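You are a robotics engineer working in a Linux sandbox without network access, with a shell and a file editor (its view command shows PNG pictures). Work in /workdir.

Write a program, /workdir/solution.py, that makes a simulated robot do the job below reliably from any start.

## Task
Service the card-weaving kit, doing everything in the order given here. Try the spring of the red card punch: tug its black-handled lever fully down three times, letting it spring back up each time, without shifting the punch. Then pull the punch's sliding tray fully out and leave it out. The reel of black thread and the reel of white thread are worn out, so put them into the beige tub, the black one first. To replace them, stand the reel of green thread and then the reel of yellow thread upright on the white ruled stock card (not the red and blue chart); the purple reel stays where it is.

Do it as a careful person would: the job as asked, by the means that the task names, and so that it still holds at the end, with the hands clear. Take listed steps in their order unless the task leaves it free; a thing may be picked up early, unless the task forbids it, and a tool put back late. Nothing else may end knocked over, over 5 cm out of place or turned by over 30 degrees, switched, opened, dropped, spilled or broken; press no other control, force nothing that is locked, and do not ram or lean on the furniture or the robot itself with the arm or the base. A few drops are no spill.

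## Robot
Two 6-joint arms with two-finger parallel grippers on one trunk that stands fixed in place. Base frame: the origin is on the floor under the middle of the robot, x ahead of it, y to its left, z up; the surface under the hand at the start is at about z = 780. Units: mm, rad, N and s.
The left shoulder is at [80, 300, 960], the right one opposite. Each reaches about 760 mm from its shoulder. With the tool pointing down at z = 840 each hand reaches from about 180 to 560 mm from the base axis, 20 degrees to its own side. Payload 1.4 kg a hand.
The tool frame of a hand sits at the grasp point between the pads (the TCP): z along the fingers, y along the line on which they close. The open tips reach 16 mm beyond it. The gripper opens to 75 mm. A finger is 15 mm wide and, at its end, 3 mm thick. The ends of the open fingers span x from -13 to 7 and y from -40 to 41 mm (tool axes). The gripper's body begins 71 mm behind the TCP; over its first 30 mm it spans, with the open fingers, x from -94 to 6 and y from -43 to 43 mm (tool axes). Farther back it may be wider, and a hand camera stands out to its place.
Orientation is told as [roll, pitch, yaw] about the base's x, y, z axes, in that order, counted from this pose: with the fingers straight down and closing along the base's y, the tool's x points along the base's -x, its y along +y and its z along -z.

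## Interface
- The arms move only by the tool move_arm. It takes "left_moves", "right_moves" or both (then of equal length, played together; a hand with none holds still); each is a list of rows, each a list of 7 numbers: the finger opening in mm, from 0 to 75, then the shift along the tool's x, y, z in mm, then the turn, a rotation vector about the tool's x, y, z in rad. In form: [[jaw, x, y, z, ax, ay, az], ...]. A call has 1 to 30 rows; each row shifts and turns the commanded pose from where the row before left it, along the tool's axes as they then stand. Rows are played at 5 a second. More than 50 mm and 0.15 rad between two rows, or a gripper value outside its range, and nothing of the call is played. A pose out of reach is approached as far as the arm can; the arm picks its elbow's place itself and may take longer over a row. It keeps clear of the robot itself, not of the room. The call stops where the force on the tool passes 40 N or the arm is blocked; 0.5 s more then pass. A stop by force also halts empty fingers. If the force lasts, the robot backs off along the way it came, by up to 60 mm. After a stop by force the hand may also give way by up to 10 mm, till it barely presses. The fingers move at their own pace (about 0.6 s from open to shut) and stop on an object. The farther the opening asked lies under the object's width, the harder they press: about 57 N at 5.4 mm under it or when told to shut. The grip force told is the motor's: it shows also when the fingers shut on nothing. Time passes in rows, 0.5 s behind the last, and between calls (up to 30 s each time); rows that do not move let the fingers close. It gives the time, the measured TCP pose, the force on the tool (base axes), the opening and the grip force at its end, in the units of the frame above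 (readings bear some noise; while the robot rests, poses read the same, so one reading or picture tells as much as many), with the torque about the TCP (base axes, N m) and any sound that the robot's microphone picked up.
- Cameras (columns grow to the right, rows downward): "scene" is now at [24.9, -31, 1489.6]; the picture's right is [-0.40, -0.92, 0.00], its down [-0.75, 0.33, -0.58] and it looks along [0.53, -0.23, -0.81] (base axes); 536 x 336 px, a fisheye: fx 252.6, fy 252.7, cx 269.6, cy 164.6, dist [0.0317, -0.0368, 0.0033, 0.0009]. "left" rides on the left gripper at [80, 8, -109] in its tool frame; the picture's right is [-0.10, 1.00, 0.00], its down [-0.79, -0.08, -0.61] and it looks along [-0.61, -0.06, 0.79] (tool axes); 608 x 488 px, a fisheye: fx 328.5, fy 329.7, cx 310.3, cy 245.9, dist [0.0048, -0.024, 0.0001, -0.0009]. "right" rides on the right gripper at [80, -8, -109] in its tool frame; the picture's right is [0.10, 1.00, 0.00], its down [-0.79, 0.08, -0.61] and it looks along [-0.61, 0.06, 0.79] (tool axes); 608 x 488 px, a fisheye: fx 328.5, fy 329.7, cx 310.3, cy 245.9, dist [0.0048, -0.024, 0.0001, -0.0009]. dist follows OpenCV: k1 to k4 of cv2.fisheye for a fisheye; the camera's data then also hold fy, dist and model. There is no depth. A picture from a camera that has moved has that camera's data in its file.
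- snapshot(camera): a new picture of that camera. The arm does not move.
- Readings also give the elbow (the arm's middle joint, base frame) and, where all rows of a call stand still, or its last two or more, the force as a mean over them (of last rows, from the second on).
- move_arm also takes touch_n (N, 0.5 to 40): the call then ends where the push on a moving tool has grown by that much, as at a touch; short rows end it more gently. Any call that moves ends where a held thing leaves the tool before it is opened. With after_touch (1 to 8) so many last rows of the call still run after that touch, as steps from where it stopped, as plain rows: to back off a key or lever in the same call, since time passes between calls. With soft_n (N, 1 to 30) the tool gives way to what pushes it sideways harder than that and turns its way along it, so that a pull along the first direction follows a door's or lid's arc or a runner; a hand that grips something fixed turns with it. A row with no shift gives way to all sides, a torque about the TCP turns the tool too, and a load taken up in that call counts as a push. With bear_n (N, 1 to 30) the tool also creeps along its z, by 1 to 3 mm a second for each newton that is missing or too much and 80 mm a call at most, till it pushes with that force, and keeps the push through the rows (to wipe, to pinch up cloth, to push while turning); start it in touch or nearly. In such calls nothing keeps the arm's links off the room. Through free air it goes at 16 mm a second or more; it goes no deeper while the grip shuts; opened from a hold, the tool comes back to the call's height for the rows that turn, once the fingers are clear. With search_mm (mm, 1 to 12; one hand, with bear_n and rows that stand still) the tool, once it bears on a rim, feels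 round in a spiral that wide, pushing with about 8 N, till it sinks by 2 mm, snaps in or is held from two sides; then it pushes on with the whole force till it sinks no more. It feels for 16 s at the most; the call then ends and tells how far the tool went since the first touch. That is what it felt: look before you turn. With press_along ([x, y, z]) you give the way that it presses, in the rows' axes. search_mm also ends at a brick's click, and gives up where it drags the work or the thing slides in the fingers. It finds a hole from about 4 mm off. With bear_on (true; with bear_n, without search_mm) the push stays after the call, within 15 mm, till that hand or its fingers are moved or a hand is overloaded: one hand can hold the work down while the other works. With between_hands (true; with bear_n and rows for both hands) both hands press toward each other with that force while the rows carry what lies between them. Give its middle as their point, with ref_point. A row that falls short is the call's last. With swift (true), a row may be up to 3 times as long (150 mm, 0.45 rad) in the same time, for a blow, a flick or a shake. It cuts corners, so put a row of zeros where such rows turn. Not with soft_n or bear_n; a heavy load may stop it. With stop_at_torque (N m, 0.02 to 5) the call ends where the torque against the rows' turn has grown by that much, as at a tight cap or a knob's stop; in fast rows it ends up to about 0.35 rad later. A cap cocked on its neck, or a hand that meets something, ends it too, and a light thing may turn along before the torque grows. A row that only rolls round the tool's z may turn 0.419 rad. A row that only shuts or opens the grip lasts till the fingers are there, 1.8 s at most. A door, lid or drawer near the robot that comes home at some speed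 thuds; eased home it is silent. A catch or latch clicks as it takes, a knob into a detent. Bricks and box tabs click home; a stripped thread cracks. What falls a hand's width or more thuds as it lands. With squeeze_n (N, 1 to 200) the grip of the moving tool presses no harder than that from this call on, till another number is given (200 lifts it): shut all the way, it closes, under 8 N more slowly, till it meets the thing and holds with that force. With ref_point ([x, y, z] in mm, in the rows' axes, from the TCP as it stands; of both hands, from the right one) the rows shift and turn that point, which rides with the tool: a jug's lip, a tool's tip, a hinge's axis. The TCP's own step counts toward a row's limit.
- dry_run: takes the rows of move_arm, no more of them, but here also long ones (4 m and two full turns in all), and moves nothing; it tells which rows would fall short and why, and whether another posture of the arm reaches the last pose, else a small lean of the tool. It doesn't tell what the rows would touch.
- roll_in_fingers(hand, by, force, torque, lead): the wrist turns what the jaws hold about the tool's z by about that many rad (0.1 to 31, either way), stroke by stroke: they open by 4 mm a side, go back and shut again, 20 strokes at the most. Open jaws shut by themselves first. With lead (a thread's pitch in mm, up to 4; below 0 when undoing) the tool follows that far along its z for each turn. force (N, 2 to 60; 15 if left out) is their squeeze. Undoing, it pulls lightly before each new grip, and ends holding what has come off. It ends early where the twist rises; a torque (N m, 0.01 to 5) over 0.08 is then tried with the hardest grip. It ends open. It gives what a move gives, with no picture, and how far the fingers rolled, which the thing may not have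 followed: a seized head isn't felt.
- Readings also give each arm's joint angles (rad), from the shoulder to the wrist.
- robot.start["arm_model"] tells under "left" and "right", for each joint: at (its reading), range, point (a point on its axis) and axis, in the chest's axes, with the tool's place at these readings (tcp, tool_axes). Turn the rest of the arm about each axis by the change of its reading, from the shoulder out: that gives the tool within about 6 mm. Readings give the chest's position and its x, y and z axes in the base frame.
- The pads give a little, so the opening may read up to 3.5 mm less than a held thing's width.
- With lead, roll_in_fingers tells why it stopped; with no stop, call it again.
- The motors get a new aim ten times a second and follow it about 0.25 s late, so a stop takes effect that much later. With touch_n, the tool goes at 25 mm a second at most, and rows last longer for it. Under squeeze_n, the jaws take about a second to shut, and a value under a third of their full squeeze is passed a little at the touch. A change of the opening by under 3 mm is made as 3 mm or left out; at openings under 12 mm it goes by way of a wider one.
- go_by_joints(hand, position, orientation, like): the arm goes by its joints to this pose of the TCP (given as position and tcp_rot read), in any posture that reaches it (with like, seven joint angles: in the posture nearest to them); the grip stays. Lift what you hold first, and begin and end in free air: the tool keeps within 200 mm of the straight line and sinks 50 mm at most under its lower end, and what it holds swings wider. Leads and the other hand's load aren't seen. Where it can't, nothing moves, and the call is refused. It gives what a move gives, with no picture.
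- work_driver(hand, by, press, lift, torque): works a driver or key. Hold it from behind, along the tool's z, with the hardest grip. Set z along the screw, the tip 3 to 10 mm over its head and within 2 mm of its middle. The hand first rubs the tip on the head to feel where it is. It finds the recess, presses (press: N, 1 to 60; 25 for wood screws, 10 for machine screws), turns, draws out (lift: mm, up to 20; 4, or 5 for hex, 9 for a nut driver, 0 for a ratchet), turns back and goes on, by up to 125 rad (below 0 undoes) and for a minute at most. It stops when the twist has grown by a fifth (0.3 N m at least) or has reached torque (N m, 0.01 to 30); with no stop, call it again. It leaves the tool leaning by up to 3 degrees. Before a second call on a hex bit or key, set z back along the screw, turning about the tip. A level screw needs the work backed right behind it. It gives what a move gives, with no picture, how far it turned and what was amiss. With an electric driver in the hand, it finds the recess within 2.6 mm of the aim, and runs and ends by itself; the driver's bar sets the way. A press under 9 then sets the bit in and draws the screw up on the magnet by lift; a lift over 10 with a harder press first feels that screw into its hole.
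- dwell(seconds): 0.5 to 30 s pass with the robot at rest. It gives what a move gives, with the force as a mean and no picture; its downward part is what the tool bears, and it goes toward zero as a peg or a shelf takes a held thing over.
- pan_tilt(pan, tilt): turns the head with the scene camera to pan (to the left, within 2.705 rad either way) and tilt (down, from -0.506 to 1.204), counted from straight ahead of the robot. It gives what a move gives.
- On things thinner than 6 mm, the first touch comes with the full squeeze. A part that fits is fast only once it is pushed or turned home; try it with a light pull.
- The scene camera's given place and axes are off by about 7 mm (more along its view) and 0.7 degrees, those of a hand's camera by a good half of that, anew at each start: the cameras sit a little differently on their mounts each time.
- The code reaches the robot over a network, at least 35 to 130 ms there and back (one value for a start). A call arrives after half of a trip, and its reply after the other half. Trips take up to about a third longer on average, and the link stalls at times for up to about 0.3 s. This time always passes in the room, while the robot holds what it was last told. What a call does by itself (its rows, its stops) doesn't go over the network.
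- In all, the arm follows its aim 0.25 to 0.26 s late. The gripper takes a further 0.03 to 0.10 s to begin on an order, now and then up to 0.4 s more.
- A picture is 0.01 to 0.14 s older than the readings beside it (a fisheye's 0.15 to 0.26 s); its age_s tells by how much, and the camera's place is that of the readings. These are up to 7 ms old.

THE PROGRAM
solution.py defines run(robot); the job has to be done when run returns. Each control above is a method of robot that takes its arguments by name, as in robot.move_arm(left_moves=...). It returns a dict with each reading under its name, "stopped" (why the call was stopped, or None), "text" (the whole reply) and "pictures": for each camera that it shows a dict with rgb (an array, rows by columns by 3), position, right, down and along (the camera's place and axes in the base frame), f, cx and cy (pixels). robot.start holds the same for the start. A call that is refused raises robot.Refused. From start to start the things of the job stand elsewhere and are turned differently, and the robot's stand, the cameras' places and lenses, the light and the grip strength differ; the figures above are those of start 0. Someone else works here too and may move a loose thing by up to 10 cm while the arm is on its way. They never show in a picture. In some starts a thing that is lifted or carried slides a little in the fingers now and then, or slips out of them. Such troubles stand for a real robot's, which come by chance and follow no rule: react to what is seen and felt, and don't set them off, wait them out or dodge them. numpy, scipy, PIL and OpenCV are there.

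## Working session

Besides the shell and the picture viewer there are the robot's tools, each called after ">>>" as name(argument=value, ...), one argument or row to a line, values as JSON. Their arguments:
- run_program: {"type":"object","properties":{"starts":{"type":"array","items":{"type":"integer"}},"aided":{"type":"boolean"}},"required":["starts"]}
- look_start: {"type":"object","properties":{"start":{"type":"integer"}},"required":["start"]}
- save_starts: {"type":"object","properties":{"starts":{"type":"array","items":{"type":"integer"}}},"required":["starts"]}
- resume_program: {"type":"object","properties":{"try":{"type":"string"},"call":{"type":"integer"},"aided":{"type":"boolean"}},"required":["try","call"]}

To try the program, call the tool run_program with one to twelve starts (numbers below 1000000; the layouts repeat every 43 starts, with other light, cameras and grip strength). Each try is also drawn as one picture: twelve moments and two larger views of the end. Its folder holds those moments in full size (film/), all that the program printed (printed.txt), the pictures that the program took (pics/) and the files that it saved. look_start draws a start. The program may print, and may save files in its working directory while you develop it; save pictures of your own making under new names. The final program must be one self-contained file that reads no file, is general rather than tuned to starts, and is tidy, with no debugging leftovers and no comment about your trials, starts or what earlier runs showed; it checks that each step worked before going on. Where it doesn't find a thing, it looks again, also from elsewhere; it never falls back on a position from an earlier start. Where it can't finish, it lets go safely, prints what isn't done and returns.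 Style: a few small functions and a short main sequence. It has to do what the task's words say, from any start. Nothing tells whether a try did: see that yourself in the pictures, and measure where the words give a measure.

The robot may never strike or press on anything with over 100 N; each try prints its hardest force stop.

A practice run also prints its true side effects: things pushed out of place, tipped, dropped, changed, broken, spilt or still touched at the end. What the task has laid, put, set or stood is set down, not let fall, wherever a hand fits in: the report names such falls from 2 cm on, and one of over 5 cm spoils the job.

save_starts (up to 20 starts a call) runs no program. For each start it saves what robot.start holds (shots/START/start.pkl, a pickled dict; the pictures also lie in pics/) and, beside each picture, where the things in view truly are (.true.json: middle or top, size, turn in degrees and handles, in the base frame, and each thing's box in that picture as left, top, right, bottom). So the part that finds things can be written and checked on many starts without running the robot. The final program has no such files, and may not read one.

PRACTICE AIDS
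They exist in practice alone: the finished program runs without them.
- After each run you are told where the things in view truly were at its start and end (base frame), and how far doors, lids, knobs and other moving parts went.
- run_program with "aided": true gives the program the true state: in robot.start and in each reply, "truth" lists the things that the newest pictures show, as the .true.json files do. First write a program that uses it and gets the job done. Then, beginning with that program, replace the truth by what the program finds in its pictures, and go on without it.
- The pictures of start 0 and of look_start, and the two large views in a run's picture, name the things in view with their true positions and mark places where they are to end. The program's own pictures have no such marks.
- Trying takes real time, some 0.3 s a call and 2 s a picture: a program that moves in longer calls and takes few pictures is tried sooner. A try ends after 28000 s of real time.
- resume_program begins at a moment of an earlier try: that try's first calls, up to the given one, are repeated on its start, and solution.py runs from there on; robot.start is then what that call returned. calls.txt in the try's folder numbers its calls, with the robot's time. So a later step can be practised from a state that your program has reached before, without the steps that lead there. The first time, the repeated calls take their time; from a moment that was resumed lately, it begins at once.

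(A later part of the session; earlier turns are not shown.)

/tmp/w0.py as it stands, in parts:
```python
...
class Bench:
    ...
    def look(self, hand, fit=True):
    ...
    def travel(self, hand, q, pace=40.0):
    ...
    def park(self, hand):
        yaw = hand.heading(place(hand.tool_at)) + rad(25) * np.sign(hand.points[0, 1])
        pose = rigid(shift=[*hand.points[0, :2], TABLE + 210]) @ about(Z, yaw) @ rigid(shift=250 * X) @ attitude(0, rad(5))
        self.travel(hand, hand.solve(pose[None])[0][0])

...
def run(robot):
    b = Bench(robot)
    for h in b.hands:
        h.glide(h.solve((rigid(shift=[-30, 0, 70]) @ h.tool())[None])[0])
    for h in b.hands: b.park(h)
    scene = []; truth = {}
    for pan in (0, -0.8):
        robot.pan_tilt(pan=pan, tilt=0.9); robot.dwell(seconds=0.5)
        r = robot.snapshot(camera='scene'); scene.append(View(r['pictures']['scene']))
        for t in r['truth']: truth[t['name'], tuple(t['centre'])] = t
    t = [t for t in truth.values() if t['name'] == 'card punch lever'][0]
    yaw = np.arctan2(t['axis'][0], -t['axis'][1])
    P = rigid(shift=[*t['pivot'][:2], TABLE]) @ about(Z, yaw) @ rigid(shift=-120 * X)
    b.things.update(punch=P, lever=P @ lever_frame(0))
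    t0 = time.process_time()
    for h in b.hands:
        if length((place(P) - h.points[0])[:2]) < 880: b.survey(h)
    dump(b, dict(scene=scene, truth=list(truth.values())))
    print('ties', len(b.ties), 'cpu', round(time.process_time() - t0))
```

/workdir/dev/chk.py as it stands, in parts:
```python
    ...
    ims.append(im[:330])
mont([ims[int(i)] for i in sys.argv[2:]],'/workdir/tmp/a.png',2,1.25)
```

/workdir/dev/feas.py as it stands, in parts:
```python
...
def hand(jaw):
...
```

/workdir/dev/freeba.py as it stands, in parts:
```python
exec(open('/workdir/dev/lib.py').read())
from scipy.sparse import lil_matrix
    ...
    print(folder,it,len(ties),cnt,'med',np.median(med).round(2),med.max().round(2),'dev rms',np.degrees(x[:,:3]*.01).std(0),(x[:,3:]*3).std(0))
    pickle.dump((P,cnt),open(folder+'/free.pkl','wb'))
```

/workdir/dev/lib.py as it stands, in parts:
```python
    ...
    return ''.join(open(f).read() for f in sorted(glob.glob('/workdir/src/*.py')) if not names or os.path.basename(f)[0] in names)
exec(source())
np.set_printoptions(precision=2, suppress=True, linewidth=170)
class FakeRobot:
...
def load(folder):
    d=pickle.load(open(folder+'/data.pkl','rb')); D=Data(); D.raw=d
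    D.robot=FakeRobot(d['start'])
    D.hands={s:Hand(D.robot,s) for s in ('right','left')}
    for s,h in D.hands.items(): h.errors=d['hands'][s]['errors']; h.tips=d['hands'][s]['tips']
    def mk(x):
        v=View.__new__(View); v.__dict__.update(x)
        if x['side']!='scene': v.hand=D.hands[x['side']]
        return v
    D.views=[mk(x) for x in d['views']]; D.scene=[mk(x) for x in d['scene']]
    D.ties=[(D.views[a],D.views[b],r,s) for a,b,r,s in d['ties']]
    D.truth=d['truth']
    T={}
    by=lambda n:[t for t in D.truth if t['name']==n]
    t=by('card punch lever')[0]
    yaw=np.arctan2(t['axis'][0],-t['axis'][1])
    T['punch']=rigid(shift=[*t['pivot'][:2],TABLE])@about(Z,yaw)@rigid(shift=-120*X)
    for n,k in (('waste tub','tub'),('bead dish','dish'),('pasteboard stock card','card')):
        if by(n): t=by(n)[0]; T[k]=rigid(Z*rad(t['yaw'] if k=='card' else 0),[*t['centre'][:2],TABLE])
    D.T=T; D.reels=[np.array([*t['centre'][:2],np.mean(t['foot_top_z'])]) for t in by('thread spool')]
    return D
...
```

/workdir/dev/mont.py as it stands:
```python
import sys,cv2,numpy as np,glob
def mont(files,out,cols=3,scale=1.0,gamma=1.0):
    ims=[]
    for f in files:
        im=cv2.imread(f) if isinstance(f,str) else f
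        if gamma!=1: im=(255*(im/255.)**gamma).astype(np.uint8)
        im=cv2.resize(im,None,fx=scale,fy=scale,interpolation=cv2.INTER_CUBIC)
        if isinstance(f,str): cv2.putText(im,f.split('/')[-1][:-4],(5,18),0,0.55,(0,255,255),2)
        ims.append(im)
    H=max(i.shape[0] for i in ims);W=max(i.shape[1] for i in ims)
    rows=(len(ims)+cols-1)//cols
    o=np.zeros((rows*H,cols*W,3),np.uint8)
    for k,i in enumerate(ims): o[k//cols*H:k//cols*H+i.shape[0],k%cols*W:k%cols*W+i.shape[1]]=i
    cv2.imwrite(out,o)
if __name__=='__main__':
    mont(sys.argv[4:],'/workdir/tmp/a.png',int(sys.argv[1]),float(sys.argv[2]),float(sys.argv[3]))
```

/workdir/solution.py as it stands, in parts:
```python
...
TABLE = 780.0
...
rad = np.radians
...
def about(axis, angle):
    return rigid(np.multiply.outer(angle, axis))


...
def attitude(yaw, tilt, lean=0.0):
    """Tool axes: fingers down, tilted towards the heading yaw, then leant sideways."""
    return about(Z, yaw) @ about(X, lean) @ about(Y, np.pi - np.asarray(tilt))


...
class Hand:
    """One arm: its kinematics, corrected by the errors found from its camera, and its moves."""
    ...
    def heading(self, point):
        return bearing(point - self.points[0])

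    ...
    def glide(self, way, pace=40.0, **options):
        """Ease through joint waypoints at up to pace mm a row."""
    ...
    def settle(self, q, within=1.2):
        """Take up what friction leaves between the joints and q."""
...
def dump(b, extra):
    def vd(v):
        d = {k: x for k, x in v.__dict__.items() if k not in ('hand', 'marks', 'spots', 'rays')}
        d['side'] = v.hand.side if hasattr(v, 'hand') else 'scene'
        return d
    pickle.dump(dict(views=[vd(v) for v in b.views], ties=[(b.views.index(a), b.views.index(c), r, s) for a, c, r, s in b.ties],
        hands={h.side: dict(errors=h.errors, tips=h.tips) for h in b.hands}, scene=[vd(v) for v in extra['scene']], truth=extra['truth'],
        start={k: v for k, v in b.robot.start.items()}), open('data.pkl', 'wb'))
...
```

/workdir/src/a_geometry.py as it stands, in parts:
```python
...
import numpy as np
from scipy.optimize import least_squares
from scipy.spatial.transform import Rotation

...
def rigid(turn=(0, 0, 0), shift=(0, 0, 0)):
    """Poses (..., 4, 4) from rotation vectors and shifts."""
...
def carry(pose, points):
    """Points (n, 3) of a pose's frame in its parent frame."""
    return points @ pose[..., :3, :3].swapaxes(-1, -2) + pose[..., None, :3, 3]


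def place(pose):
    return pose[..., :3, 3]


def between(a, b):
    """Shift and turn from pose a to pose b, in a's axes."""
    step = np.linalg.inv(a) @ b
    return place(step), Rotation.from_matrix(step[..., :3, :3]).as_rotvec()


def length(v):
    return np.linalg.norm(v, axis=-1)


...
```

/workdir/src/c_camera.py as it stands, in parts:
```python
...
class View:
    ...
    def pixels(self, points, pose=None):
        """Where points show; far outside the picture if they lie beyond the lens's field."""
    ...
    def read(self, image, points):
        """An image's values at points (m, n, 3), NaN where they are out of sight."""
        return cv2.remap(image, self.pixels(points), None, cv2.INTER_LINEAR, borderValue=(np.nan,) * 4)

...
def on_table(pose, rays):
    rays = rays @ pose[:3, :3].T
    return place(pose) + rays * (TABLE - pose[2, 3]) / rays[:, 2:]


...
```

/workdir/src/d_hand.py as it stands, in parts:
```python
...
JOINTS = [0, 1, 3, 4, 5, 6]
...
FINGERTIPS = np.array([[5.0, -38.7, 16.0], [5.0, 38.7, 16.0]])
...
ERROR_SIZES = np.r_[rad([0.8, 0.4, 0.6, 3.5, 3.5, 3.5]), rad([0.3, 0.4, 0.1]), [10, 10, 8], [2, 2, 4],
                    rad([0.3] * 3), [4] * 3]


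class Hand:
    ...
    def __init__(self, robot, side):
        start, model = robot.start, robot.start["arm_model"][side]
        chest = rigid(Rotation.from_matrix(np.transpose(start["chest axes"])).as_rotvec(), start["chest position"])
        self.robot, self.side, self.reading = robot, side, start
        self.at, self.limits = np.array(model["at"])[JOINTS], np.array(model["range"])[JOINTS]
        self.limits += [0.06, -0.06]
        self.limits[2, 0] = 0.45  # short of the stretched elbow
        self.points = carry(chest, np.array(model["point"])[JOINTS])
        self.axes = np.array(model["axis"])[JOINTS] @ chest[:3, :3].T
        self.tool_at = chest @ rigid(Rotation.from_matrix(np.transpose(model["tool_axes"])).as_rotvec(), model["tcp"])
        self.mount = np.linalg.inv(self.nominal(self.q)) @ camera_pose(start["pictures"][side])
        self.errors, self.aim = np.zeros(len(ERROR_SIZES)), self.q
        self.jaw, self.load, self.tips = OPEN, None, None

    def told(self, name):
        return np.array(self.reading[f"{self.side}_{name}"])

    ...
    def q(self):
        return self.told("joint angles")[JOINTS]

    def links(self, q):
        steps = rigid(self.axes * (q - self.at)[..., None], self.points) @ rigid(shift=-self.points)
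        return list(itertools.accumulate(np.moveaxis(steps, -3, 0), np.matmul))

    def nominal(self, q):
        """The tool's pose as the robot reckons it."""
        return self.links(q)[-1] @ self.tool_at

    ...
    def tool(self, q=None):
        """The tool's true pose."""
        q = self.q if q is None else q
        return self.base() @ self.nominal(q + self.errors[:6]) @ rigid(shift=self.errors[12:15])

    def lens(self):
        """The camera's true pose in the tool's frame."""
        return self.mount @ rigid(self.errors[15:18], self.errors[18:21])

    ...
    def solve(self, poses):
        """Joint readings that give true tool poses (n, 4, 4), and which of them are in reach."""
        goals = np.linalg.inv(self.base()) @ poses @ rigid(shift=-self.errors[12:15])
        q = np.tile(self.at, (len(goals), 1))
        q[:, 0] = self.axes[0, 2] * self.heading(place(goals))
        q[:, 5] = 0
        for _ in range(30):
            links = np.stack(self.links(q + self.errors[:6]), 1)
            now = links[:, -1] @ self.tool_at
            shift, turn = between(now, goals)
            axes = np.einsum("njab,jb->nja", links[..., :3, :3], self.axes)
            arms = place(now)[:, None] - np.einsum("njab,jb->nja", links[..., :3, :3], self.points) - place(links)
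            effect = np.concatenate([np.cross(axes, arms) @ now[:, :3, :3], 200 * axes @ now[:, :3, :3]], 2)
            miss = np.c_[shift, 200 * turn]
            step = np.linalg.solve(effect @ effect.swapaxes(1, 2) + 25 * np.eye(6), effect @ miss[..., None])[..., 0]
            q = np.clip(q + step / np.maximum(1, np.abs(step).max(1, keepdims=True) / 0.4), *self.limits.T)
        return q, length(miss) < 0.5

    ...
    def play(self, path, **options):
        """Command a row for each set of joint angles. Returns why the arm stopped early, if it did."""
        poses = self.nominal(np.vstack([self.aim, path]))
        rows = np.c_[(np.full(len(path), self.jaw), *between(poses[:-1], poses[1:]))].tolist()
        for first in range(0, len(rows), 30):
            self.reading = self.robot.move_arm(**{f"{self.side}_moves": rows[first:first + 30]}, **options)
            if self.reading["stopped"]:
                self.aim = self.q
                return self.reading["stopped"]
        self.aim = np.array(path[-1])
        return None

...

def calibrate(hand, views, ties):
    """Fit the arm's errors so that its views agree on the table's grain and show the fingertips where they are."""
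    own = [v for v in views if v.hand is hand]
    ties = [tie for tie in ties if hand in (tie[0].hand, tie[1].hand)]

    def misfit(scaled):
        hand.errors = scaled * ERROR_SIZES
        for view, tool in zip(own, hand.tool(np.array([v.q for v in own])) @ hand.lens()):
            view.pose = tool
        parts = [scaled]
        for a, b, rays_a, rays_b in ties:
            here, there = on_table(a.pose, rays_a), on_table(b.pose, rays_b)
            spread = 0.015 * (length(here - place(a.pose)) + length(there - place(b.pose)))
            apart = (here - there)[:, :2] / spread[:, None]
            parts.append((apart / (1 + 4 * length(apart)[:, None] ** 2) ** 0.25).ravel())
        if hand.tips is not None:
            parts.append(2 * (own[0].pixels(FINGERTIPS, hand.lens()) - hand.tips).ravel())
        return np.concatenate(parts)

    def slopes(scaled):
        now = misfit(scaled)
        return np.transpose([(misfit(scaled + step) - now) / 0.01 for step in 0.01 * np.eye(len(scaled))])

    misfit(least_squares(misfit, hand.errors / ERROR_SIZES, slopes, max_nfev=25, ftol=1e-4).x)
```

```bash
cd /workdir; cat > dev/fitk.py <<'EOF'
exec(open('/workdir/dev/lib.py').read())
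S=[]
for folder in sorted(glob.glob('runs/00[78]*')):
    if folder[-2:] in ('19','24','28'): continue
    D=load(folder); P,c=pickle.load(open(folder+'/free.pkl','rb'))
    for s,h in D.hands.items():
        k=[i for i,v in enumerate(D.views) if v.hand is h]
        if not k: continue
        q=np.array([D.views[i].q for i in k]); dr=np.sign(np.diff(np.vstack([h.at,q]),axis=0))
        ok=c[k]>=4
        S.append((folder,h,q[ok],P[k][ok],dr[ok]))
def grav(h,q):
    L=np.stack(h.links(q),1); T=L[:,-1]@h.tool_at
    axes=np.einsum("njab,jb->nja",L[...,:3,:3],h.axes); pts=np.einsum("njab,jb->nja",L[...,:3,:3],h.points)+place(L)
    com=carry(T,np.array([[-35.,0,-110]]))
    tau=np.cross(axes,com-pts)[...,2]*-1.0
    tau[:,:3]+=-np.cross(axes[:,:3],pts[:,3:4]-pts[:,:3])[...,2]*1.2
    tau[:,:2]+=-np.cross(axes[:,:2],pts[:,2:3]-pts[:,:2])[...,2]*1.5
    return tau/np.array([1,1000,500,100,100,50])
print(grav(S[0][1],S[0][2]))
def resid(h,q,P,dr,e,g,tau):
    h.errors=e[:21]
    qq=q+(g[:6]+e[25:31])*tau+(g[6:12]+e[31:37])*dr+g[12:18]*np.tanh(tau*10)+e[37:43]*(q-h.at)
    C=h.tool(qq)@h.lens()
    G=rigid(Z*e[21],[e[22],e[23],0]); Pm=P.copy(); Pm[:,:3,3]=(place(P)-[400,0,780])*(1+e[24])+[400,0,780]; Pm=G@Pm
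    off=rigid(shift=[0,0,200.])
    s,t=between(C@off,Pm@off)
    return np.c_[s,t]
Wt=np.r_[[.5]*3,[.002]*3]
def run(name,use_g,use_e):
    sg=np.r_[ERROR_SIZES,.05,50,50,.03,[.01*use_e[0]]*6,[.005*use_e[1]]*6,[.02*use_e[2]]*6]
    gg=np.repeat(use_g,6)*0.05
    g=np.zeros(18); E=[np.zeros(len(sg)) for _ in S]; taus=[grav(h,q) for _,h,q,_,_ in S]
    for it in range(4):
        H=np.eye(18); b=-g.copy(); keep=[]
        for (f,h,q,P,dr),e,tau in zip(S,E,taus):
            F=lambda x:(resid(h,q,P,dr,x[18:]*sg,x[:18]*gg,tau)/Wt).ravel()
            x=np.r_[g,e]; r=F(x); J=np.transpose([(F(x+1e-4*u)-r)/1e-4 for u in np.eye(len(x))])
            A=J[:,18:].T@J[:,18:]+np.eye(len(sg)); B=J[:,18:].T@J[:,:18]; c=-J[:,18:].T@r-e
            H+=J[:,:18].T@J[:,:18]-B.T@np.linalg.solve(A,B); b+=-J[:,:18].T@r-B.T@np.linalg.solve(A,c); keep.append((A,B,c))
        dg=np.linalg.solve(H,b); g+=dg
        for e,(A,B,c) in zip(E,keep): e+=np.linalg.solve(A,c-B@dg)
    R=np.vstack([resid(h,q,P,dr,e*sg,g*gg,tau) for (f,h,q,P,dr),e,tau in zip(S,E,taus)])
    Em=np.array(E)*sg
    print(name,'rms',R[:,:3].std(0),np.degrees(R[:,3:].std(0)),'cost',round(((R/Wt)**2).sum()+(np.array(E)**2).sum()))
    print('   g',np.degrees(g*gg).reshape(3,6)[np.array(use_g)>0].round(2).tolist(),'tool',Em[:,12:15].mean(0),'cam',Em[:,18:21].mean(0),'base z',Em[:,11].mean().round(1),'off',np.degrees(Em[:,:6].mean(0)),np.degrees(Em[:,:6].std(0)))
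run('plain',[0,0,0],[0,0,0])
run('grav',[1,0,0],[0,0,0])
run('lash',[0,1,0],[0,0,0])
run('gravsign',[0,0,1],[0,0,0])
run('all shared',[1,1,1],[0,0,0])
run('own grav',[1,1,1],[1,0,0])
run('own lash',[1,1,1],[0,1,0])
run('own gain',[1,1,1],[0,0,1])
EOF
time python3 dev/fitk.py
```

```text
[[ 0.    0.81  1.13  0.09 -0.    0.  ]
 [ 0.    1.15  1.24  0.65  0.01  0.04]
 [ 0.    0.9   1.17  0.31  0.1  -0.04]
 [-0.    0.7   1.09 -0.07 -0.06 -0.  ]
 [-0.    1.25  1.23  0.64 -0.03  0.  ]
 [-0.    0.91  1.18  0.36 -0.11  0.05]
 [-0.    1.06  1.23  0.61 -0.02 -0.04]
 [-0.    0.85  1.12  0.04  0.    0.  ]]
plain rms [0.94 0.52 0.37] [0.14 0.17 0.11] cost 1507
   g [] tool [-0.04 -0.1  -3.53] cam [-0.33  2.33 -2.66] base z -6.2 off [-0.02  0.47  0.16 -0.97 -0.25  0.12] [0.09 0.2  0.19 2.36 1.09 2.15]
grav rms [0.91 0.43 0.39] [0.1  0.13 0.09] cost 1188
   g [[0.0, 0.37, 0.16, 0.19, 2.38, 1.31]] tool [-0.02 -0.13 -2.52] cam [-0.46  1.65 -1.91] base z -4.5 off [-0.02  0.12  0.05 -1.1  -0.24  0.12] [0.09 0.2  0.2  2.32 1.09 2.15]
lash rms [0.37 0.42 0.31] [0.11 0.11 0.1 ] cost 750
   g [[-0.13, 0.04, 0.01, -0.07, -0.06, -0.06]] tool [-0.07 -0.17 -2.04] cam [-0.61  1.52 -1.4 ] base z -4.1 off [-0.02  0.56 -0.14 -0.78 -0.25  0.11] [0.09 0.2  0.21 2.32 1.09 2.15]
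gravsign rms [0.93 0.45 0.35] [0.12 0.13 0.11] cost 1257
   g [[0.0, 0.97, 0.39, 0.14, 0.3, 0.17]] tool [ 0.14 -0.07 -2.27] cam [-0.23  1.   -2.1 ] base z 1.1 off [-0.02  0.    0.   -1.75 -0.24  0.12] [0.09 0.2  0.18 2.37 1.09 2.15]
all shared rms [0.37 0.35 0.3 ] [0.1  0.09 0.08] cost 605
   g [[0.0, 0.23, 0.72, 0.19, -0.61, -0.64], [-0.14, -0.02, -0.0, -0.01, -0.04, -0.04], [0.0, 0.67, -1.44, 0.02, 0.18, 0.11]] tool [ 0.01 -0.19 -0.54] cam [-0.69  0.35 -0.41] base z -0.5 off [-0.01  0.   -0.   -0.7  -0.24  0.11] [0.09 0.2  0.2  2.33 1.08 2.15]
own grav rms [0.37 0.34 0.3 ] [0.09 0.09 0.08] cost 580
   g [[0.0, 0.22, 0.74, 0.16, -0.61, -0.64], [-0.14, -0.01, -0.0, -0.01, -0.04, -0.04], [0.0, 0.68, -1.47, 0.03, 0.18, 0.11]] tool [ 0.01 -0.18 -0.55] cam [-0.68  0.36 -0.42] base z -0.5 off [-0.01  0.   -0.   -0.7  -0.25  0.1 ] [0.09 0.16 0.17 2.23 1.09 2.15]
own lash rms [0.32 0.31 0.28] [0.09 0.08 0.08] cost 522
   g [[0.0, 0.23, 0.81, 0.19, -0.48, -0.57], [-0.14, -0.02, -0.01, -0.0, -0.04, -0.05], [0.0, 0.66, -1.57, 0.01, 0.16, 0.1]] tool [ 0.01 -0.19 -0.49] cam [-0.69  0.32 -0.38] base z -0.5 off [-0.02  0.   -0.   -0.68 -0.26  0.09] [0.09 0.2  0.19 2.33 1.08 2.15]
own gain rms [0.37 0.33 0.3 ] [0.09 0.08 0.07] cost 519
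   g [[0.0, 0.11, 1.06, 0.6, 0.02, -0.01], [-0.15, -0.0, 0.01, 0.05, -0.03, -0.05], [0.0, 0.63, -1.56, -0.07, 0.06, 0.08]] tool [ 0.   -0.21 -0.46] cam [-0.75  0.32 -0.34] base z 0.4 off [-0.02  0.   -0.   -0.94 -0.25  0.11] [0.09 0.16 0.2  2.31 1.09 2.16]
real	0m6.552s
user	0m6.666s
sys	0m0.056s
```

```bash
cd /workdir; cat > dev/w1.py <<'EOF'

import pickle
def run(robot):
    h = Hand(robot, 'right'); rng = np.random.default_rng(1); log = []
    h.glide(h.solve((rigid(shift=[-30, 0, 70]) @ h.tool())[None])[0])
    for k in range(8):
        reach = rng.uniform(330, 560)
        base = (rigid(shift=[*h.points[0, :2], TABLE + 190]) @ about(Z, rng.uniform(-0.2, 0.2)) @ rigid(shift=reach * X)
                @ attitude(rng.uniform(-.6, .6), rad(np.interp(reach, [330, 560], [10, 45])), 0))
        q0 = h.solve(base[None])[0][0]
        h.glide([q0]); log.append(('far', h.aim.copy(), h.q))
        h.reading = robot.dwell(seconds=0.5); log.append(('dwell', h.aim.copy(), h.q))
        for i in range(4):
            h.glide([h.aim + np.clip(q0 - h.q, -0.03, 0.03)]); log.append(('settle', h.aim.copy(), h.q, q0))
        for size in (0.004, 0.01, 0.02, 0.05):
            for i in range(2):
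                h.glide([h.aim + rng.normal(size=6) * size * [1, 1, 1, 2, 2, 2]], pace=15); log.append(('step', h.aim.copy(), h.q))
    pickle.dump((log, robot.start), open('log.pkl', 'wb'))
EOF
cat src/*.py dev/w1.py > solution.py
```

```text
(no output)
```

>>> run_program(
  starts=[11,20],
  aided=true,
)

```text
start 11: the program ran to its end; ended at 150 s after 113 calls; force stops 0; side effects: none; picture: runs/009_start11/film.png
truly, at the start (base frame, mm): card punch lever middle [717.0, 110.0, 932.0], turned to -0.0 degrees (shut 0.0, open 36.0); card punch tray middle [709.0, 110.0, 801.0], slid to 0.0 (shut 0.0, open 120.0); thread spool middle [640.0, -104.0, 805.0], turned -90.0 degrees; waste tub middle [658.0, -346.0, 828.0], turned -81.0 degrees; thread spool middle [640.0, -136.0, 805.0], turned -90.0 degrees; thread spool middle [489.0, 4.0, 801.0], turned 58.0 degrees; pasteboard stock card middle [499.0, -119.0, 780.0], turned -73.0 degrees; thread spool middle [502.0, -295.0, 801.0], turned 131.0 degrees; thread spool middle [530.0, -420.0, 801.0], turned -90.0 degrees; ink pad middle [520.0, 500.0, 788.0], turned -90.0 degrees; sponge middle [650.0, 350.0, 796.0]; bead dish middle [640.0, -120.0, 796.0], turned -90.0 degrees; rubber stamp middle [680.0, 520.0, 819.0], turned -90.0 degrees; card punch middle [680.0, 110.0, 827.0], turned -90.0 degrees; threading chart middle [783.0, -230.0, 780.0], its own corners [[727.0, -140.0, 780.0], [721.0, -315.0, 780.0], [839.0, -320.0, 780.0], [845.0, -144.0, 780.0]], 100% lying open; green card blank middle [790.0, 425.0, 780.0], turned -95.0 degrees
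truly, at the end (base frame, mm): card punch lever middle [717.0, 110.0, 932.0], turned to -0.0 degrees (shut 0.0, open 36.0); card punch tray middle [709.0, 110.0, 801.0], slid to 0.0 (shut 0.0, open 120.0); thread spool middle [640.0, -104.0, 805.0], turned -90.0 degrees; waste tub middle [658.0, -346.0, 828.0], turned -81.0 degrees; thread spool middle [640.0, -136.0, 805.0], turned -90.0 degrees; thread spool middle [489.0, 4.0, 801.0], turned 58.0 degrees; pasteboard stock card middle [499.0, -119.0, 780.0], turned -73.0 degrees; thread spool middle [502.0, -295.0, 801.0], turned 131.0 degrees; ink pad middle [520.0, 500.0, 788.0], turned -90.0 degrees; sponge middle [650.0, 350.0, 796.0]; thread spool middle [530.0, -420.0, 801.0], turned -90.0 degrees; rubber stamp middle [680.0, 520.0, 819.0], turned -90.0 degrees; card punch middle [680.0, 110.0, 827.0], turned -90.0 degrees; bead dish middle [640.0, -120.0, 796.0], turned -90.0 degrees; green card blank middle [790.0, 425.0, 780.0], turned -95.0 degrees; card punch ram middle [779.0, 110.0, 839.0], slid to -0.0 (shut 0.0, open 10.0)
truly, parts that move: card punch lever turns from 0 (shut) to 36 (open) degrees: -0 at the start, -0 to -0 on the way, -0 at the end; card punch tray slides from 0 (shut) to 120 (open) mm: 0 at the start, 0 to 0 on the way, 0 at the end; card punch ram slides from 0 (shut) to 10 (open) mm: -0 at the start, -0 to -0 on the way, -0 at the end; bead box lid turns from 0 (shut) to 170 (open) degrees: -0 at the start, -0 to -0 on the way, -0 at the end

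start 20: the program ran to its end; ended at 149 s after 113 calls; force stops 0; side effects: none; picture: runs/009_start20/film.png
truly, at the start (base frame, mm): card punch lever middle [767.0, 110.0, 932.0], turned to -0.0 degrees (shut 0.0, open 36.0); card punch tray middle [759.0, 110.0, 801.0], slid to 0.0 (shut 0.0, open 120.0); thread spool middle [690.0, -104.0, 805.0], turned -90.0 degrees; waste tub middle [708.0, -412.0, 828.0], turned -95.0 degrees; thread spool middle [690.0, -136.0, 805.0], turned -90.0 degrees; thread spool middle [511.0, -3.0, 801.0], turned 26.0 degrees; pasteboard stock card middle [539.0, -92.0, 780.0], turned 36.0 degrees; thread spool middle [489.0, -292.0, 801.0], turned -91.0 degrees; thread spool middle [580.0, -420.0, 801.0], turned -90.0 degrees; ink pad middle [570.0, 500.0, 788.0], turned -90.0 degrees; sponge middle [700.0, 350.0, 796.0]; bead dish middle [690.0, -120.0, 796.0], turned -90.0 degrees; rubber stamp middle [730.0, 520.0, 819.0], turned -90.0 degrees; card punch middle [730.0, 110.0, 827.0], turned -90.0 degrees
truly, at the end (base frame, mm): card punch lever middle [767.0, 110.0, 932.0], turned to -0.0 degrees (shut 0.0, open 36.0); card punch tray middle [759.0, 110.0, 801.0], slid to 0.0 (shut 0.0, open 120.0); thread spool middle [690.0, -104.0, 805.0], turned -90.0 degrees; waste tub middle [708.0, -412.0, 828.0], turned -95.0 degrees; thread spool middle [690.0, -136.0, 805.0], turned -90.0 degrees; thread spool middle [511.0, -3.0, 801.0], turned 26.0 degrees; pasteboard stock card middle [539.0, -92.0, 780.0], turned 36.0 degrees; thread spool middle [489.0, -292.0, 801.0], turned -91.0 degrees; ink pad middle [570.0, 500.0, 788.0], turned -90.0 degrees; sponge middle [700.0, 350.0, 796.0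]; thread spool middle [580.0, -420.0, 801.0], turned -90.0 degrees; card punch middle [730.0, 110.0, 827.0], turned -90.0 degrees; bead dish middle [690.0, -120.0, 796.0], turned -90.0 degrees
truly, parts that move: card punch lever turns from 0 (shut) to 36 (open) degrees: -0 at the start, -0 to -0 on the way, -0 at the end; card punch tray slides from 0 (shut) to 120 (open) mm: 0 at the start, 0 to 0 on the way, 0 at the end; bead box lid turns from 0 (shut) to 170 (open) degrees: -0 at the start, -0 to -0 on the way, -0 at the end
```

```bash
cd /workdir; cat > /tmp/t.py <<'EOF'
exec(open('/workdir/dev/lib.py').read())
for s in (11,20):
    log,start=pickle.load(open(f'runs/009_start{s}/log.pkl','rb')); h=Hand(FakeRobot(start),'right')
    pa,pq=h.at,h.at
    for k,l in enumerate(log[:42 if s==11 else 0]):
        ex=''
        if l[0]=='settle' : sh,t=between(h.nominal(l[2]),h.nominal(l[3])); ex=f'miss {length(sh):.1f} {np.degrees(length(t)):.1f}'
        print(l[0].ljust(6),'daim',np.round((l[1]-pa)*1000).astype(int),'dq',np.round((l[2]-pq)*1000).astype(int),'aim-q',np.round((l[1]-l[2])*1000).astype(int),ex); pa,pq=l[1],l[2]
    print([round(length(between(h.nominal(l[2]),h.nominal(l[3]))[0]),1) for l in log if l[0]=='settle'])
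    A=np.array([l[1] for l in log]);Q=np.array([l[2] for l in log]); d=np.diff(Q,axis=0); e=(A-Q)[1:]
    for j in range(6):
        print(j,'up',(e[d[:,j]>.003,j].mean()*1000).round(1),(e[d[:,j]>.003,j].std()*1000).round(1),'down',(e[d[:,j]<-.003,j].mean()*1000).round(1),(e[d[:,j]<-.003,j].std()*1000).round(1))
EOF
python3 /tmp/t.py
```

```text
far    daim [ 225  -42 -258 -142  204  423] dq [ 221  -57 -243 -141  199  415] aim-q [  3  14 -15  -1   5   8] 
dwell  daim [0 0 0 0 0 0] dq [ 0  0  0  0 -1  0] aim-q [  3  14 -15  -1   6   8] 
settle daim [  3  14 -15  -1   6   8] dq [  2  16 -16   0   0   7] aim-q [  5  13 -15  -2  12  10] miss 0.8 0.3
settle daim [ 1 -2  1 -1  6  1] dq [ 2  0  0 -3  8  4] aim-q [  4  11 -14  -1   9   7] miss 0.7 0.2
settle daim [-1 -2  1  2 -2 -3] dq [0 0 0 0 0 0] aim-q [  4  10 -14   1   7   5] miss 0.7 0.2
settle daim [-1 -2  1  2 -2 -3] dq [0 0 0 0 0 0] aim-q [  3   8 -13   3   5   2] miss 0.7 0.2
step   daim [-5  4  2 -4  5  3] dq [-4  2 -2  0  0  1] aim-q [  2  10 -10  -1  10   4] 
step   daim [ 1  0  2 -6 -1 -4] dq [ 4  1 -2  0  4  0] aim-q [-1  9 -5 -7  4  0] 
step   daim [  6   0  -3 -16  -5   0] dq [  2   4  -3 -21   0   0] aim-q [ 3  5 -5 -2 -1  0] 
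step   daim [ -3  13  10 -54 -38  -3] dq [ -2   7   2 -51 -35   0] aim-q [ 2 11  3 -5 -4 -3] 
step   daim [ -8   4   4  85 -44 -15] dq [ -4   3   7  66 -44 -14] aim-q [-2 12  0 14 -4 -4] 
step   daim [ 41  13  13 -21 -66   7] dq [ 34  14  14  -8 -66   2] aim-q [ 5 11 -1  1 -4  0] 
step   daim [  5 -61 -34  -7 -94 -10] dq [  7 -36 -25  -6 -94  -5] aim-q [  3 -14 -10   0  -4  -4] 
step   daim [  5   2 -25  59  89  32] dq [  5  -2 -23  51  82  23] aim-q [  3 -10 -12   8   3   5] 
far    daim [-138 -114  187  119   42  -71] dq [-131 -114  171  119   38  -60] aim-q [ -4 -10   4   9   7  -6] 
dwell  daim [0 0 0 0 0 0] dq [0 0 0 0 2 0] aim-q [ -4 -10   4   9   5  -6] 
settle daim [ -4 -10   4   9   5  -6] dq [-4 -7  4 15  4 -5] aim-q [ -5 -14   4   2   5  -8] miss 2.0 0.5
settle daim [ 0 -3  0 -6  1 -1] dq [ 0 -8  3 -5  1  2] aim-q [ -5  -9   2   1   5 -11] miss 1.3 0.2
settle daim [ 0  5 -3 -1  0 -3] dq [  0   0   0  -2   0 -11] aim-q [-6 -4 -1  2  4 -4] miss 1.2 0.5
settle daim [ 0  5 -3  1  0  8] dq [-5  0  2  0  0  2] aim-q [-1  0 -6  2  4  2] miss 2.4 0.1
step   daim [  4  -4   4   0 -10  -3] dq [ 4  0  0  4 -5 -2] aim-q [-1 -4 -2 -2 -1  1] 
step   daim [ 0  1 -4 -9  2 -4] dq [-2  0 -2 -4  0  0] aim-q [ 1 -3 -4 -7  0 -3] 
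step   daim [  2   8 -16   5  24  -6] dq [ 2  0 -3 -3 17 -5] aim-q [  1   5 -18   1   8  -4] 
step   daim [ -8   8   3  18  -7 -30] dq [ -4   1  -7  12  -1 -30] aim-q [-3 11 -8  7  2 -3] 
step   daim [ -2  -9  16   8 -65 -48] dq [ -3   0   3   7 -56 -45] aim-q [-2  2  4  8 -7 -6] 
step   daim [ 18  14 -13   0  18  19] dq [10  6  0  2  9  7] aim-q [ 5 10 -9  6  2  6] 
step   daim [  44   13   -5  -26  106 -225] dq [  42   17   -8  -14   99 -213] aim-q [ 7  6 -5 -6  8 -6] 
step   daim [ -7   2 -71  33 -65  86] dq [  0   2 -63  17 -49  73] aim-q [  0   6 -14  10  -8   7] 
far    daim [ -24  126  -59 -314    0   33] dq [ -21  120  -61 -293   -5   37] aim-q [ -3  12 -12 -11  -3   3] 
dwell  daim [0 0 0 0 0 0] dq [0 0 0 0 0 0] aim-q [ -3  12 -12 -11  -3   3] 
settle daim [ -3  12 -12 -11  -3   3] dq [ -3  14 -18 -12  -2   2] aim-q [-3 10 -6 -9 -4  4] miss 2.1 0.3
settle daim [ 0 -2  6  1 -1  1] dq [ 0  0  0 -4  0  0] aim-q [-3  8  0 -4 -4  5] miss 3.0 0.5
settle daim [ 0 -2  6  5 -1  1] dq [0 0 0 0 0 2] aim-q [-3  5  6  2 -5  3] miss 3.1 0.5
settle daim [ 0 -2  6  5 -1 -1] dq [ 0  0  9  4 -5  0] aim-q [-3  3  3  3 -1  2] miss 2.1 0.3
step   daim [ 2 -4 -6 14 -1 -6] dq [ 1  0  0 17  2  0] aim-q [-3  0 -3  0 -4 -3] 
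step   daim [ 1 -1  3  0  0 -6] dq [-1  0  0 -1 -2 -7] aim-q [-1 -1  0  2 -2 -2] 
step   daim [  5 -10   7  30 -30 -49] dq [  1  -1   5  21 -30 -48] aim-q [  2 -10   2  11  -2  -3] 
step   daim [  6  25 -10 -25  12 -17] dq [  6   3  -1 -11   6 -15] aim-q [ 3 12 -7 -3  4 -5] 
step   daim [-10  -7  11 -16  11  -7] dq [ -6   0   1 -10   8  -9] aim-q [-1  5  3 -9  7 -3] 
step   daim [-17  -6 -19   0 -45 -44] dq [-14   0 -12  -9 -33 -42] aim-q [-4 -1 -4  0 -5 -5] 
step   daim [ 73  -3  -3  51 -42 -23] dq [ 61   0  -2  45 -43 -23] aim-q [ 7 -4 -5  6 -4 -5] 
step   daim [  21   14  -58   83  -59 -106] dq [  23    4  -55   84  -60 -103] aim-q [ 6  6 -8  6 -3 -7] 
[np.float64(0.8), np.float64(0.7), np.float64(0.7), np.float64(0.7), np.float64(2.0), np.float64(1.3), np.float64(1.2), np.float64(2.4), np.float64(2.1), np.float64(3.0), np.float64(3.1), np.float64(2.1), np.float64(0.9), np.float64(1.4), np.float64(2.1), np.float64(1.7), np.float64(0.9), np.float64(0.9), np.float64(0.9), np.float64(0.5), np.float64(0.4), np.float64(1.2), np.float64(1.2), np.float64(1.2), np.float64(0.5), np.float64(0.5), np.float64(2.5), np.float64(2.0), np.float64(1.0), np.float64(1.8), np.float64(1.4), np.float64(1.1)]
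0 up 5.4 2.4 down -1.7 2.0
1 up 7.9 5.2 down -16.2 4.4
2 up 6.1 4.9 down -6.7 5.8
3 up 5.7 3.7 down -5.6 4.3
4 up 7.4 3.0 down -4.6 2.9
5 up 5.4 2.7 down -4.3 2.0
[np.float64(3.2), np.float64(3.3), np.float64(5.0), np.float64(4.4), np.float64(1.6), np.float64(1.5), np.float64(1.5), np.float64(1.5), np.float64(1.8), np.float64(4.8), np.float64(1.9), np.float64(1.8), np.float64(1.8), np.float64(1.8), np.float64(0.8), np.float64(1.0), np.float64(1.0), np.float64(0.7), np.float64(0.7), np.float64(0.7), np.float64(1.1), np.float64(1.1), np.float64(1.0), np.float64(1.2), np.float64(1.1), np.float64(1.2), np.float64(1.4), np.float64(1.4), np.float64(1.3), np.float64(2.0), np.float64(1.5), np.float64(1.8)]
0 up 4.4 2.3 down 0.2 1.5
1 up 5.5 3.2 down -14.6 4.4
2 up 8.0 6.3 down -1.0 5.3
3 up 0.5 4.7 down -8.2 4.4
4 up 4.6 2.9 down -5.9 3.3
5 up 6.3 3.5 down -5.4 2.9
```

```bash
cd /workdir; cat > /tmp/t.py <<'EOF'
exec(open('/workdir/dev/lib.py').read())
ims=[]
for f in sorted(glob.glob('runs/00[78]*')):
    D=load(f); im=D.views[5 if f[-2:] not in('19','28','t1') else 6].rgb[:330,:,::-1].copy(); cv2.putText(im,f[9:],(5,20),0,.6,(0,255,255),2); ims.append(im)
mont(ims,'tmp/a.png',3,0.85)
EOF
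python3 /tmp/t.py
```

```text
(no output)
```

View /workdir/tmp/a.png

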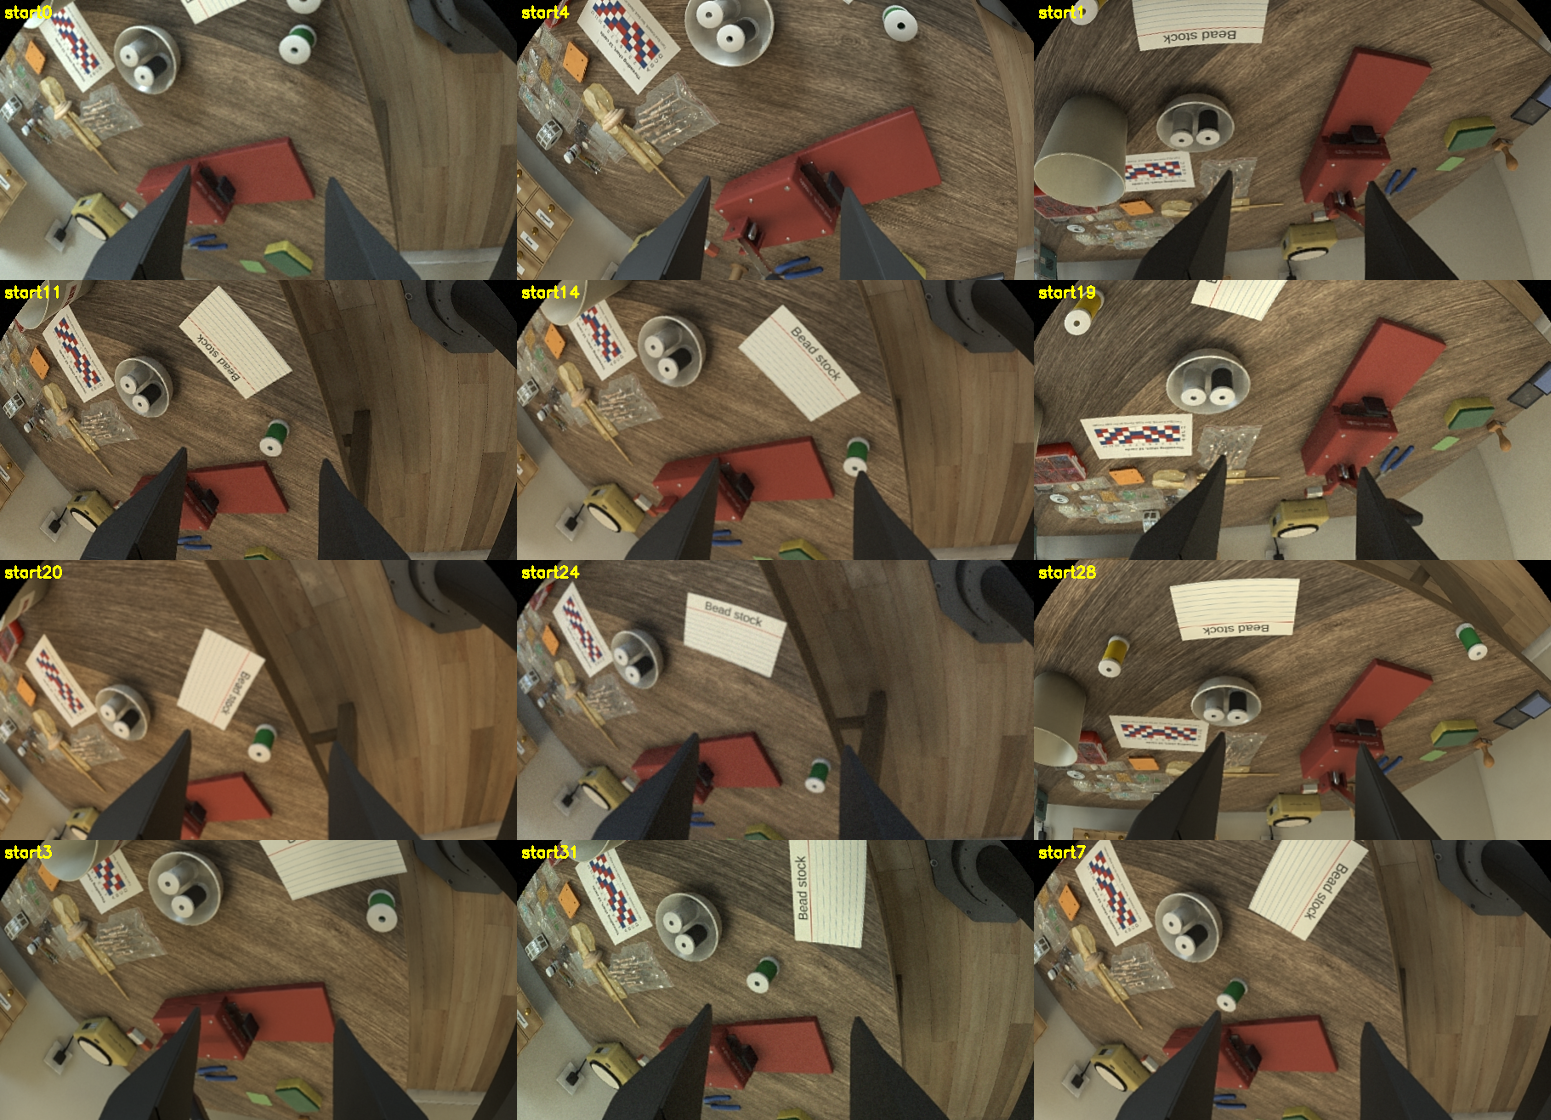

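```bash
cd /workdir; python3 - <<'EOF'
import re
s=open('src/d_hand.py').read()
s=s.replace('''                    rad([0.3] * 3), [4] * 3]
''','''                    rad([0.3] * 3), [4] * 3]
SAG, BACKLASH = np.r_[0, rad(0.55), np.zeros(19)], rad(0.14)
''')
s=s.replace('''        self.robot, self.side, self.reading = robot, side, start
''','''        self.robot, self.side, self.reading, self.slack = robot, side, start, np.zeros(6)
''')
s=s.replace('''        self.errors, self.aim = np.zeros(len(ERROR_SIZES)), self.q
''','''        self.errors, self.aim = SAG, self.q
''')
s=s.replace('''        return self.told("joint angles")[JOINTS]
''','''        return self.told("joint angles")[JOINTS] + self.slack
''')
s=s.replace('''            self.reading = self.robot.move_arm(**{f"{self.side}_moves": rows[first:first + 30]}, **options)
''','''            before = self.q
            self.reading = self.robot.move_arm(**{f"{self.side}_moves": rows[first:first + 30]}, **options)
            self.slack[0] = np.clip(self.slack[0] + before[0] - self.q[0], -BACKLASH, BACKLASH)
''')
s=s.replace('''                self.aim = self.q
                return''','''                self.aim = self.q - self.slack
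                return''')
i=s.index('def calibrate')
s=s[:i]+'''def calibrate(hand, views, ties):
    """Fit the arm's errors so that its views agree on the table's grain and show the fingertips where they are."""
    own = [v for v in views if v.hand is hand]
    ties = [tie for tie in ties if hand in (tie[0].hand, tie[1].hand)]

    def misfits(scaled):
        hand.errors = SAG + scaled * ERROR_SIZES
        for view, pose in zip(own, hand.tool(np.array([v.q for v in own])) @ hand.lens()):
            view.pose = pose
        parts = [np.zeros((0, 2))]
        for a, b, rays_a, rays_b in ties:
            here, there = on_table(a.pose, rays_a), on_table(b.pose, rays_b)
            spread = 0.008 * (length(here - place(a.pose)) + length(there - place(b.pose)))
            parts.append((here - there)[:, :2] / spread[:, None])
        tips = [] if hand.tips is None else 2 * (own[0].pixels(FINGERTIPS, hand.lens()) - hand.tips).ravel()
        return np.vstack(parts), np.r_[scaled, tips]

    scaled = (hand.errors - SAG) / ERROR_SIZES
    for outlier in (8, 4, 2, 1, 1, 1):
        apart, rest = misfits(scaled)
        weight = 1 / (1 + (length(apart)[:, None] / outlier) ** 2)
        slopes = [np.r_[(weight * (a - apart)).ravel(), r - rest] / 0.01
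                  for a, r in map(misfits, scaled + 0.01 * np.eye(len(scaled)))]
        scaled = scaled - np.linalg.lstsq(np.transpose(slopes), np.r_[(weight * apart).ravel(), rest], rcond=None)[0]
    misfits(scaled)
'''
open('src/d_hand.py','w').write(s)
s=open('src/a_geometry.py').read().replace('from scipy.optimize import least_squares\n','')
open('src/a_geometry.py','w').write(s)
EOF
sed -i 's/^exec(source())/exec(source()); from scipy.optimize import least_squares/' dev/lib.py
cat > dev/recal.py <<'EOF'
exec(open('/workdir/dev/lib.py').read())
E=[]
for f in sorted(glob.glob('runs/00[78]*')):
    D=load(f); t0=time.time()
    for s,h in D.hands.items():
        own=[v for v in D.views if v.hand is h]
        if not own: continue
        prev=h.at[0]+np.sign(h.points[0,1])*rad(25)
        for v in own:
            raw=np.array(D.raw['views'][D.views.index(v)].get('raw',v.q)); v.raw=raw; v.q=raw.copy(); v.q[0]-=np.sign(raw[0]-prev)*BACKLASH; prev=raw[0]
        h.errors=SAG
        V=[v for v in D.views if s=='left' or v.hand is h]
        calibrate(h,V,[t for t in D.ties if t[0] in V and t[1] in V]); E.append(h.errors)
    r=np.array([np.median(length((on_table(a.pose,ra)-on_table(b.pose,rb)))) for a,b,ra,rb in D.ties])
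    print(f,np.percentile(r,[50,90,100]),round(time.time()-t0,1),[h.errors[9:15].round(1) for h in D.hands.values()])
    for x,v in zip(D.raw['views'],D.views): x.update(pose=v.pose,q=v.q,raw=v.raw)
    for s,h in D.hands.items(): D.raw['hands'][s]['errors']=h.errors
    pickle.dump(D.raw,open(f+'/data.pkl','wb'))
E=np.array(E); sc=np.where(ERROR_SIZES<1,57.3,1); print((E*sc).mean(0)); print((E*sc).std(0))
EOF
python3 dev/recal.py
```

```text
runs/007_start0 [0.93 1.48 3.84] 0.3 [array([-0. ,  0. , -0.8,  1.7,  1.5, -5.1]), array([ 9.1,  9.7,  5.1,  2.5,  0.9, -4.5])]
runs/007_start4 [1.22 2.56 3.18] 0.1 [array([ 0. , -0. ,  0.4,  2.5, -0. , -6.1]), array([0., 0., 0., 0., 0., 0.])]
runs/008_start1 [1.05 1.51 1.83] 0.2 [array([ 0. ,  0. ,  0.2,  2. , -0.6, -6.2]), array([-6.6,  7.3,  2.5,  2.2,  0.8, -6.5])]
runs/008_start11 [1.  1.6 2.6] 0.3 [array([-0. ,  0. , -3.7,  1.2,  0.2, -9.2]), array([-4.6, -1.7,  1.5,  2.2,  1.4, -5.5])]
runs/008_start14 [0.81 1.43 2.46] 0.3 [array([ 0. ,  0. , -2.8,  1.5,  0.5, -6. ]), array([-0.6,  8.4,  3.7,  2.9,  0.1, -5.1])]
runs/008_start19 [1.   1.45 2.21] 0.3 [array([-0. ,  0. , -1.6,  1.6,  0. , -7. ]), array([-3.6,  5.9, -2.2,  2.2,  1.4, -6.3])]
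runs/008_start20 [0.99 1.67 2.34] 0.3 [array([ 0. , -0. ,  0.9,  2.7,  1.3, -7.3]), array([-48.1,   8.3,   0.7,   2.2,   0.1,  -6.4])]
runs/008_start24 [ 0.94  1.34 27.41] 0.3 [array([ 0. , -0. ,  0.2,  1.5,  0.1, -6.2]), array([-3.2, -0.5,  3.8,  2. ,  1.4, -6.2])]
runs/008_start28 [0.84 1.41 2.7 ] 0.3 [array([ 0. ,  0. , -1.4,  1.6,  0.6, -4.7]), array([-10.2,   9.9,   3.2,   2.3,   0.7,  -5.8])]
runs/008_start3 [1.11 1.62 2.32] 0.3 [array([ 0. , -0. ,  8.1,  2.6,  0.3, -2.9]), array([16.3, 14.1,  8.9,  3.3,  0.2, -1.7])]
runs/008_start31 [0.91 1.46 2.2 ] 0.3 [array([-0. ,  0. , -5.8,  0.6,  0.5, -8.5]), array([11.5,  2.8,  0.8,  2. ,  0.1, -5.9])]
runs/008_start7 [0.93 1.65 1.99] 0.3 [array([-0. , -0. , -0.3,  2.3,  1. , -5.7]), array([-12.5,   9. ,   3.3,   2.2,   0.6,  -4.8])]
[ 0.09  0.77 -0.37 -0.94 -0.33  0.13  0.09 -0.26 -0.   -2.28  3.18  1.07  2.08  0.58 -5.81 -0.16 -0.06  0.03  0.61  0.03  2.77]
[ 0.36  0.21  0.45  2.04  1.22  2.19  0.18  0.24  0.01 11.47  4.56  3.42  0.57  0.55  1.55  0.16  0.16  0.2   2.93  3.01  4.42]
```

```bash
cd /workdir; python3 - <<'EOF'
s=open('dev/w0.py').read()
s=s.replace('''    dump(b, dict(scene=scene, truth=list(truth.values())))
''','''    for h in b.hands:
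        for tilt in (0, 35):
            xy = place(P)[:2] + ([-170, 150] if h.side == 'left' else [-210, -440])
            goal = rigid(shift=[*xy, TABLE + 60]) @ attitude(h.heading(np.r_[xy, 0]), rad(tilt))
            b.travel(h, h.solve((rigid(shift=60 * Z) @ goal)[None])[0][0]); h.settle(h.solve(goal[None])[0][0]); h.settle(h.solve(goal[None])[0][0])
            b.look(h)
            zs = []
            for k in range(7):
                h.glide(h.solve((rigid(shift=-(28 + 7 * k) * Z) @ goal)[None])[0], pace=8)
                zs.append((carry(h.tool(), np.array([[5, 0, 16.]]))[0, 2] - TABLE, h.told('wrist_force')[2]))
            print(h.side, tilt, np.array(zs).T.round(1).tolist(), h.errors[9:15].round(1))
            h.glide(h.solve((rigid(shift=80 * Z) @ goal)[None])[0])
        b.park(h)
    dump(b, dict(scene=scene, truth=list(truth.values())))
''')
open('dev/w2.py','w').write(s)
EOF
cat src/*.py dev/w2.py > solution.py
```

```text
(no output)
```

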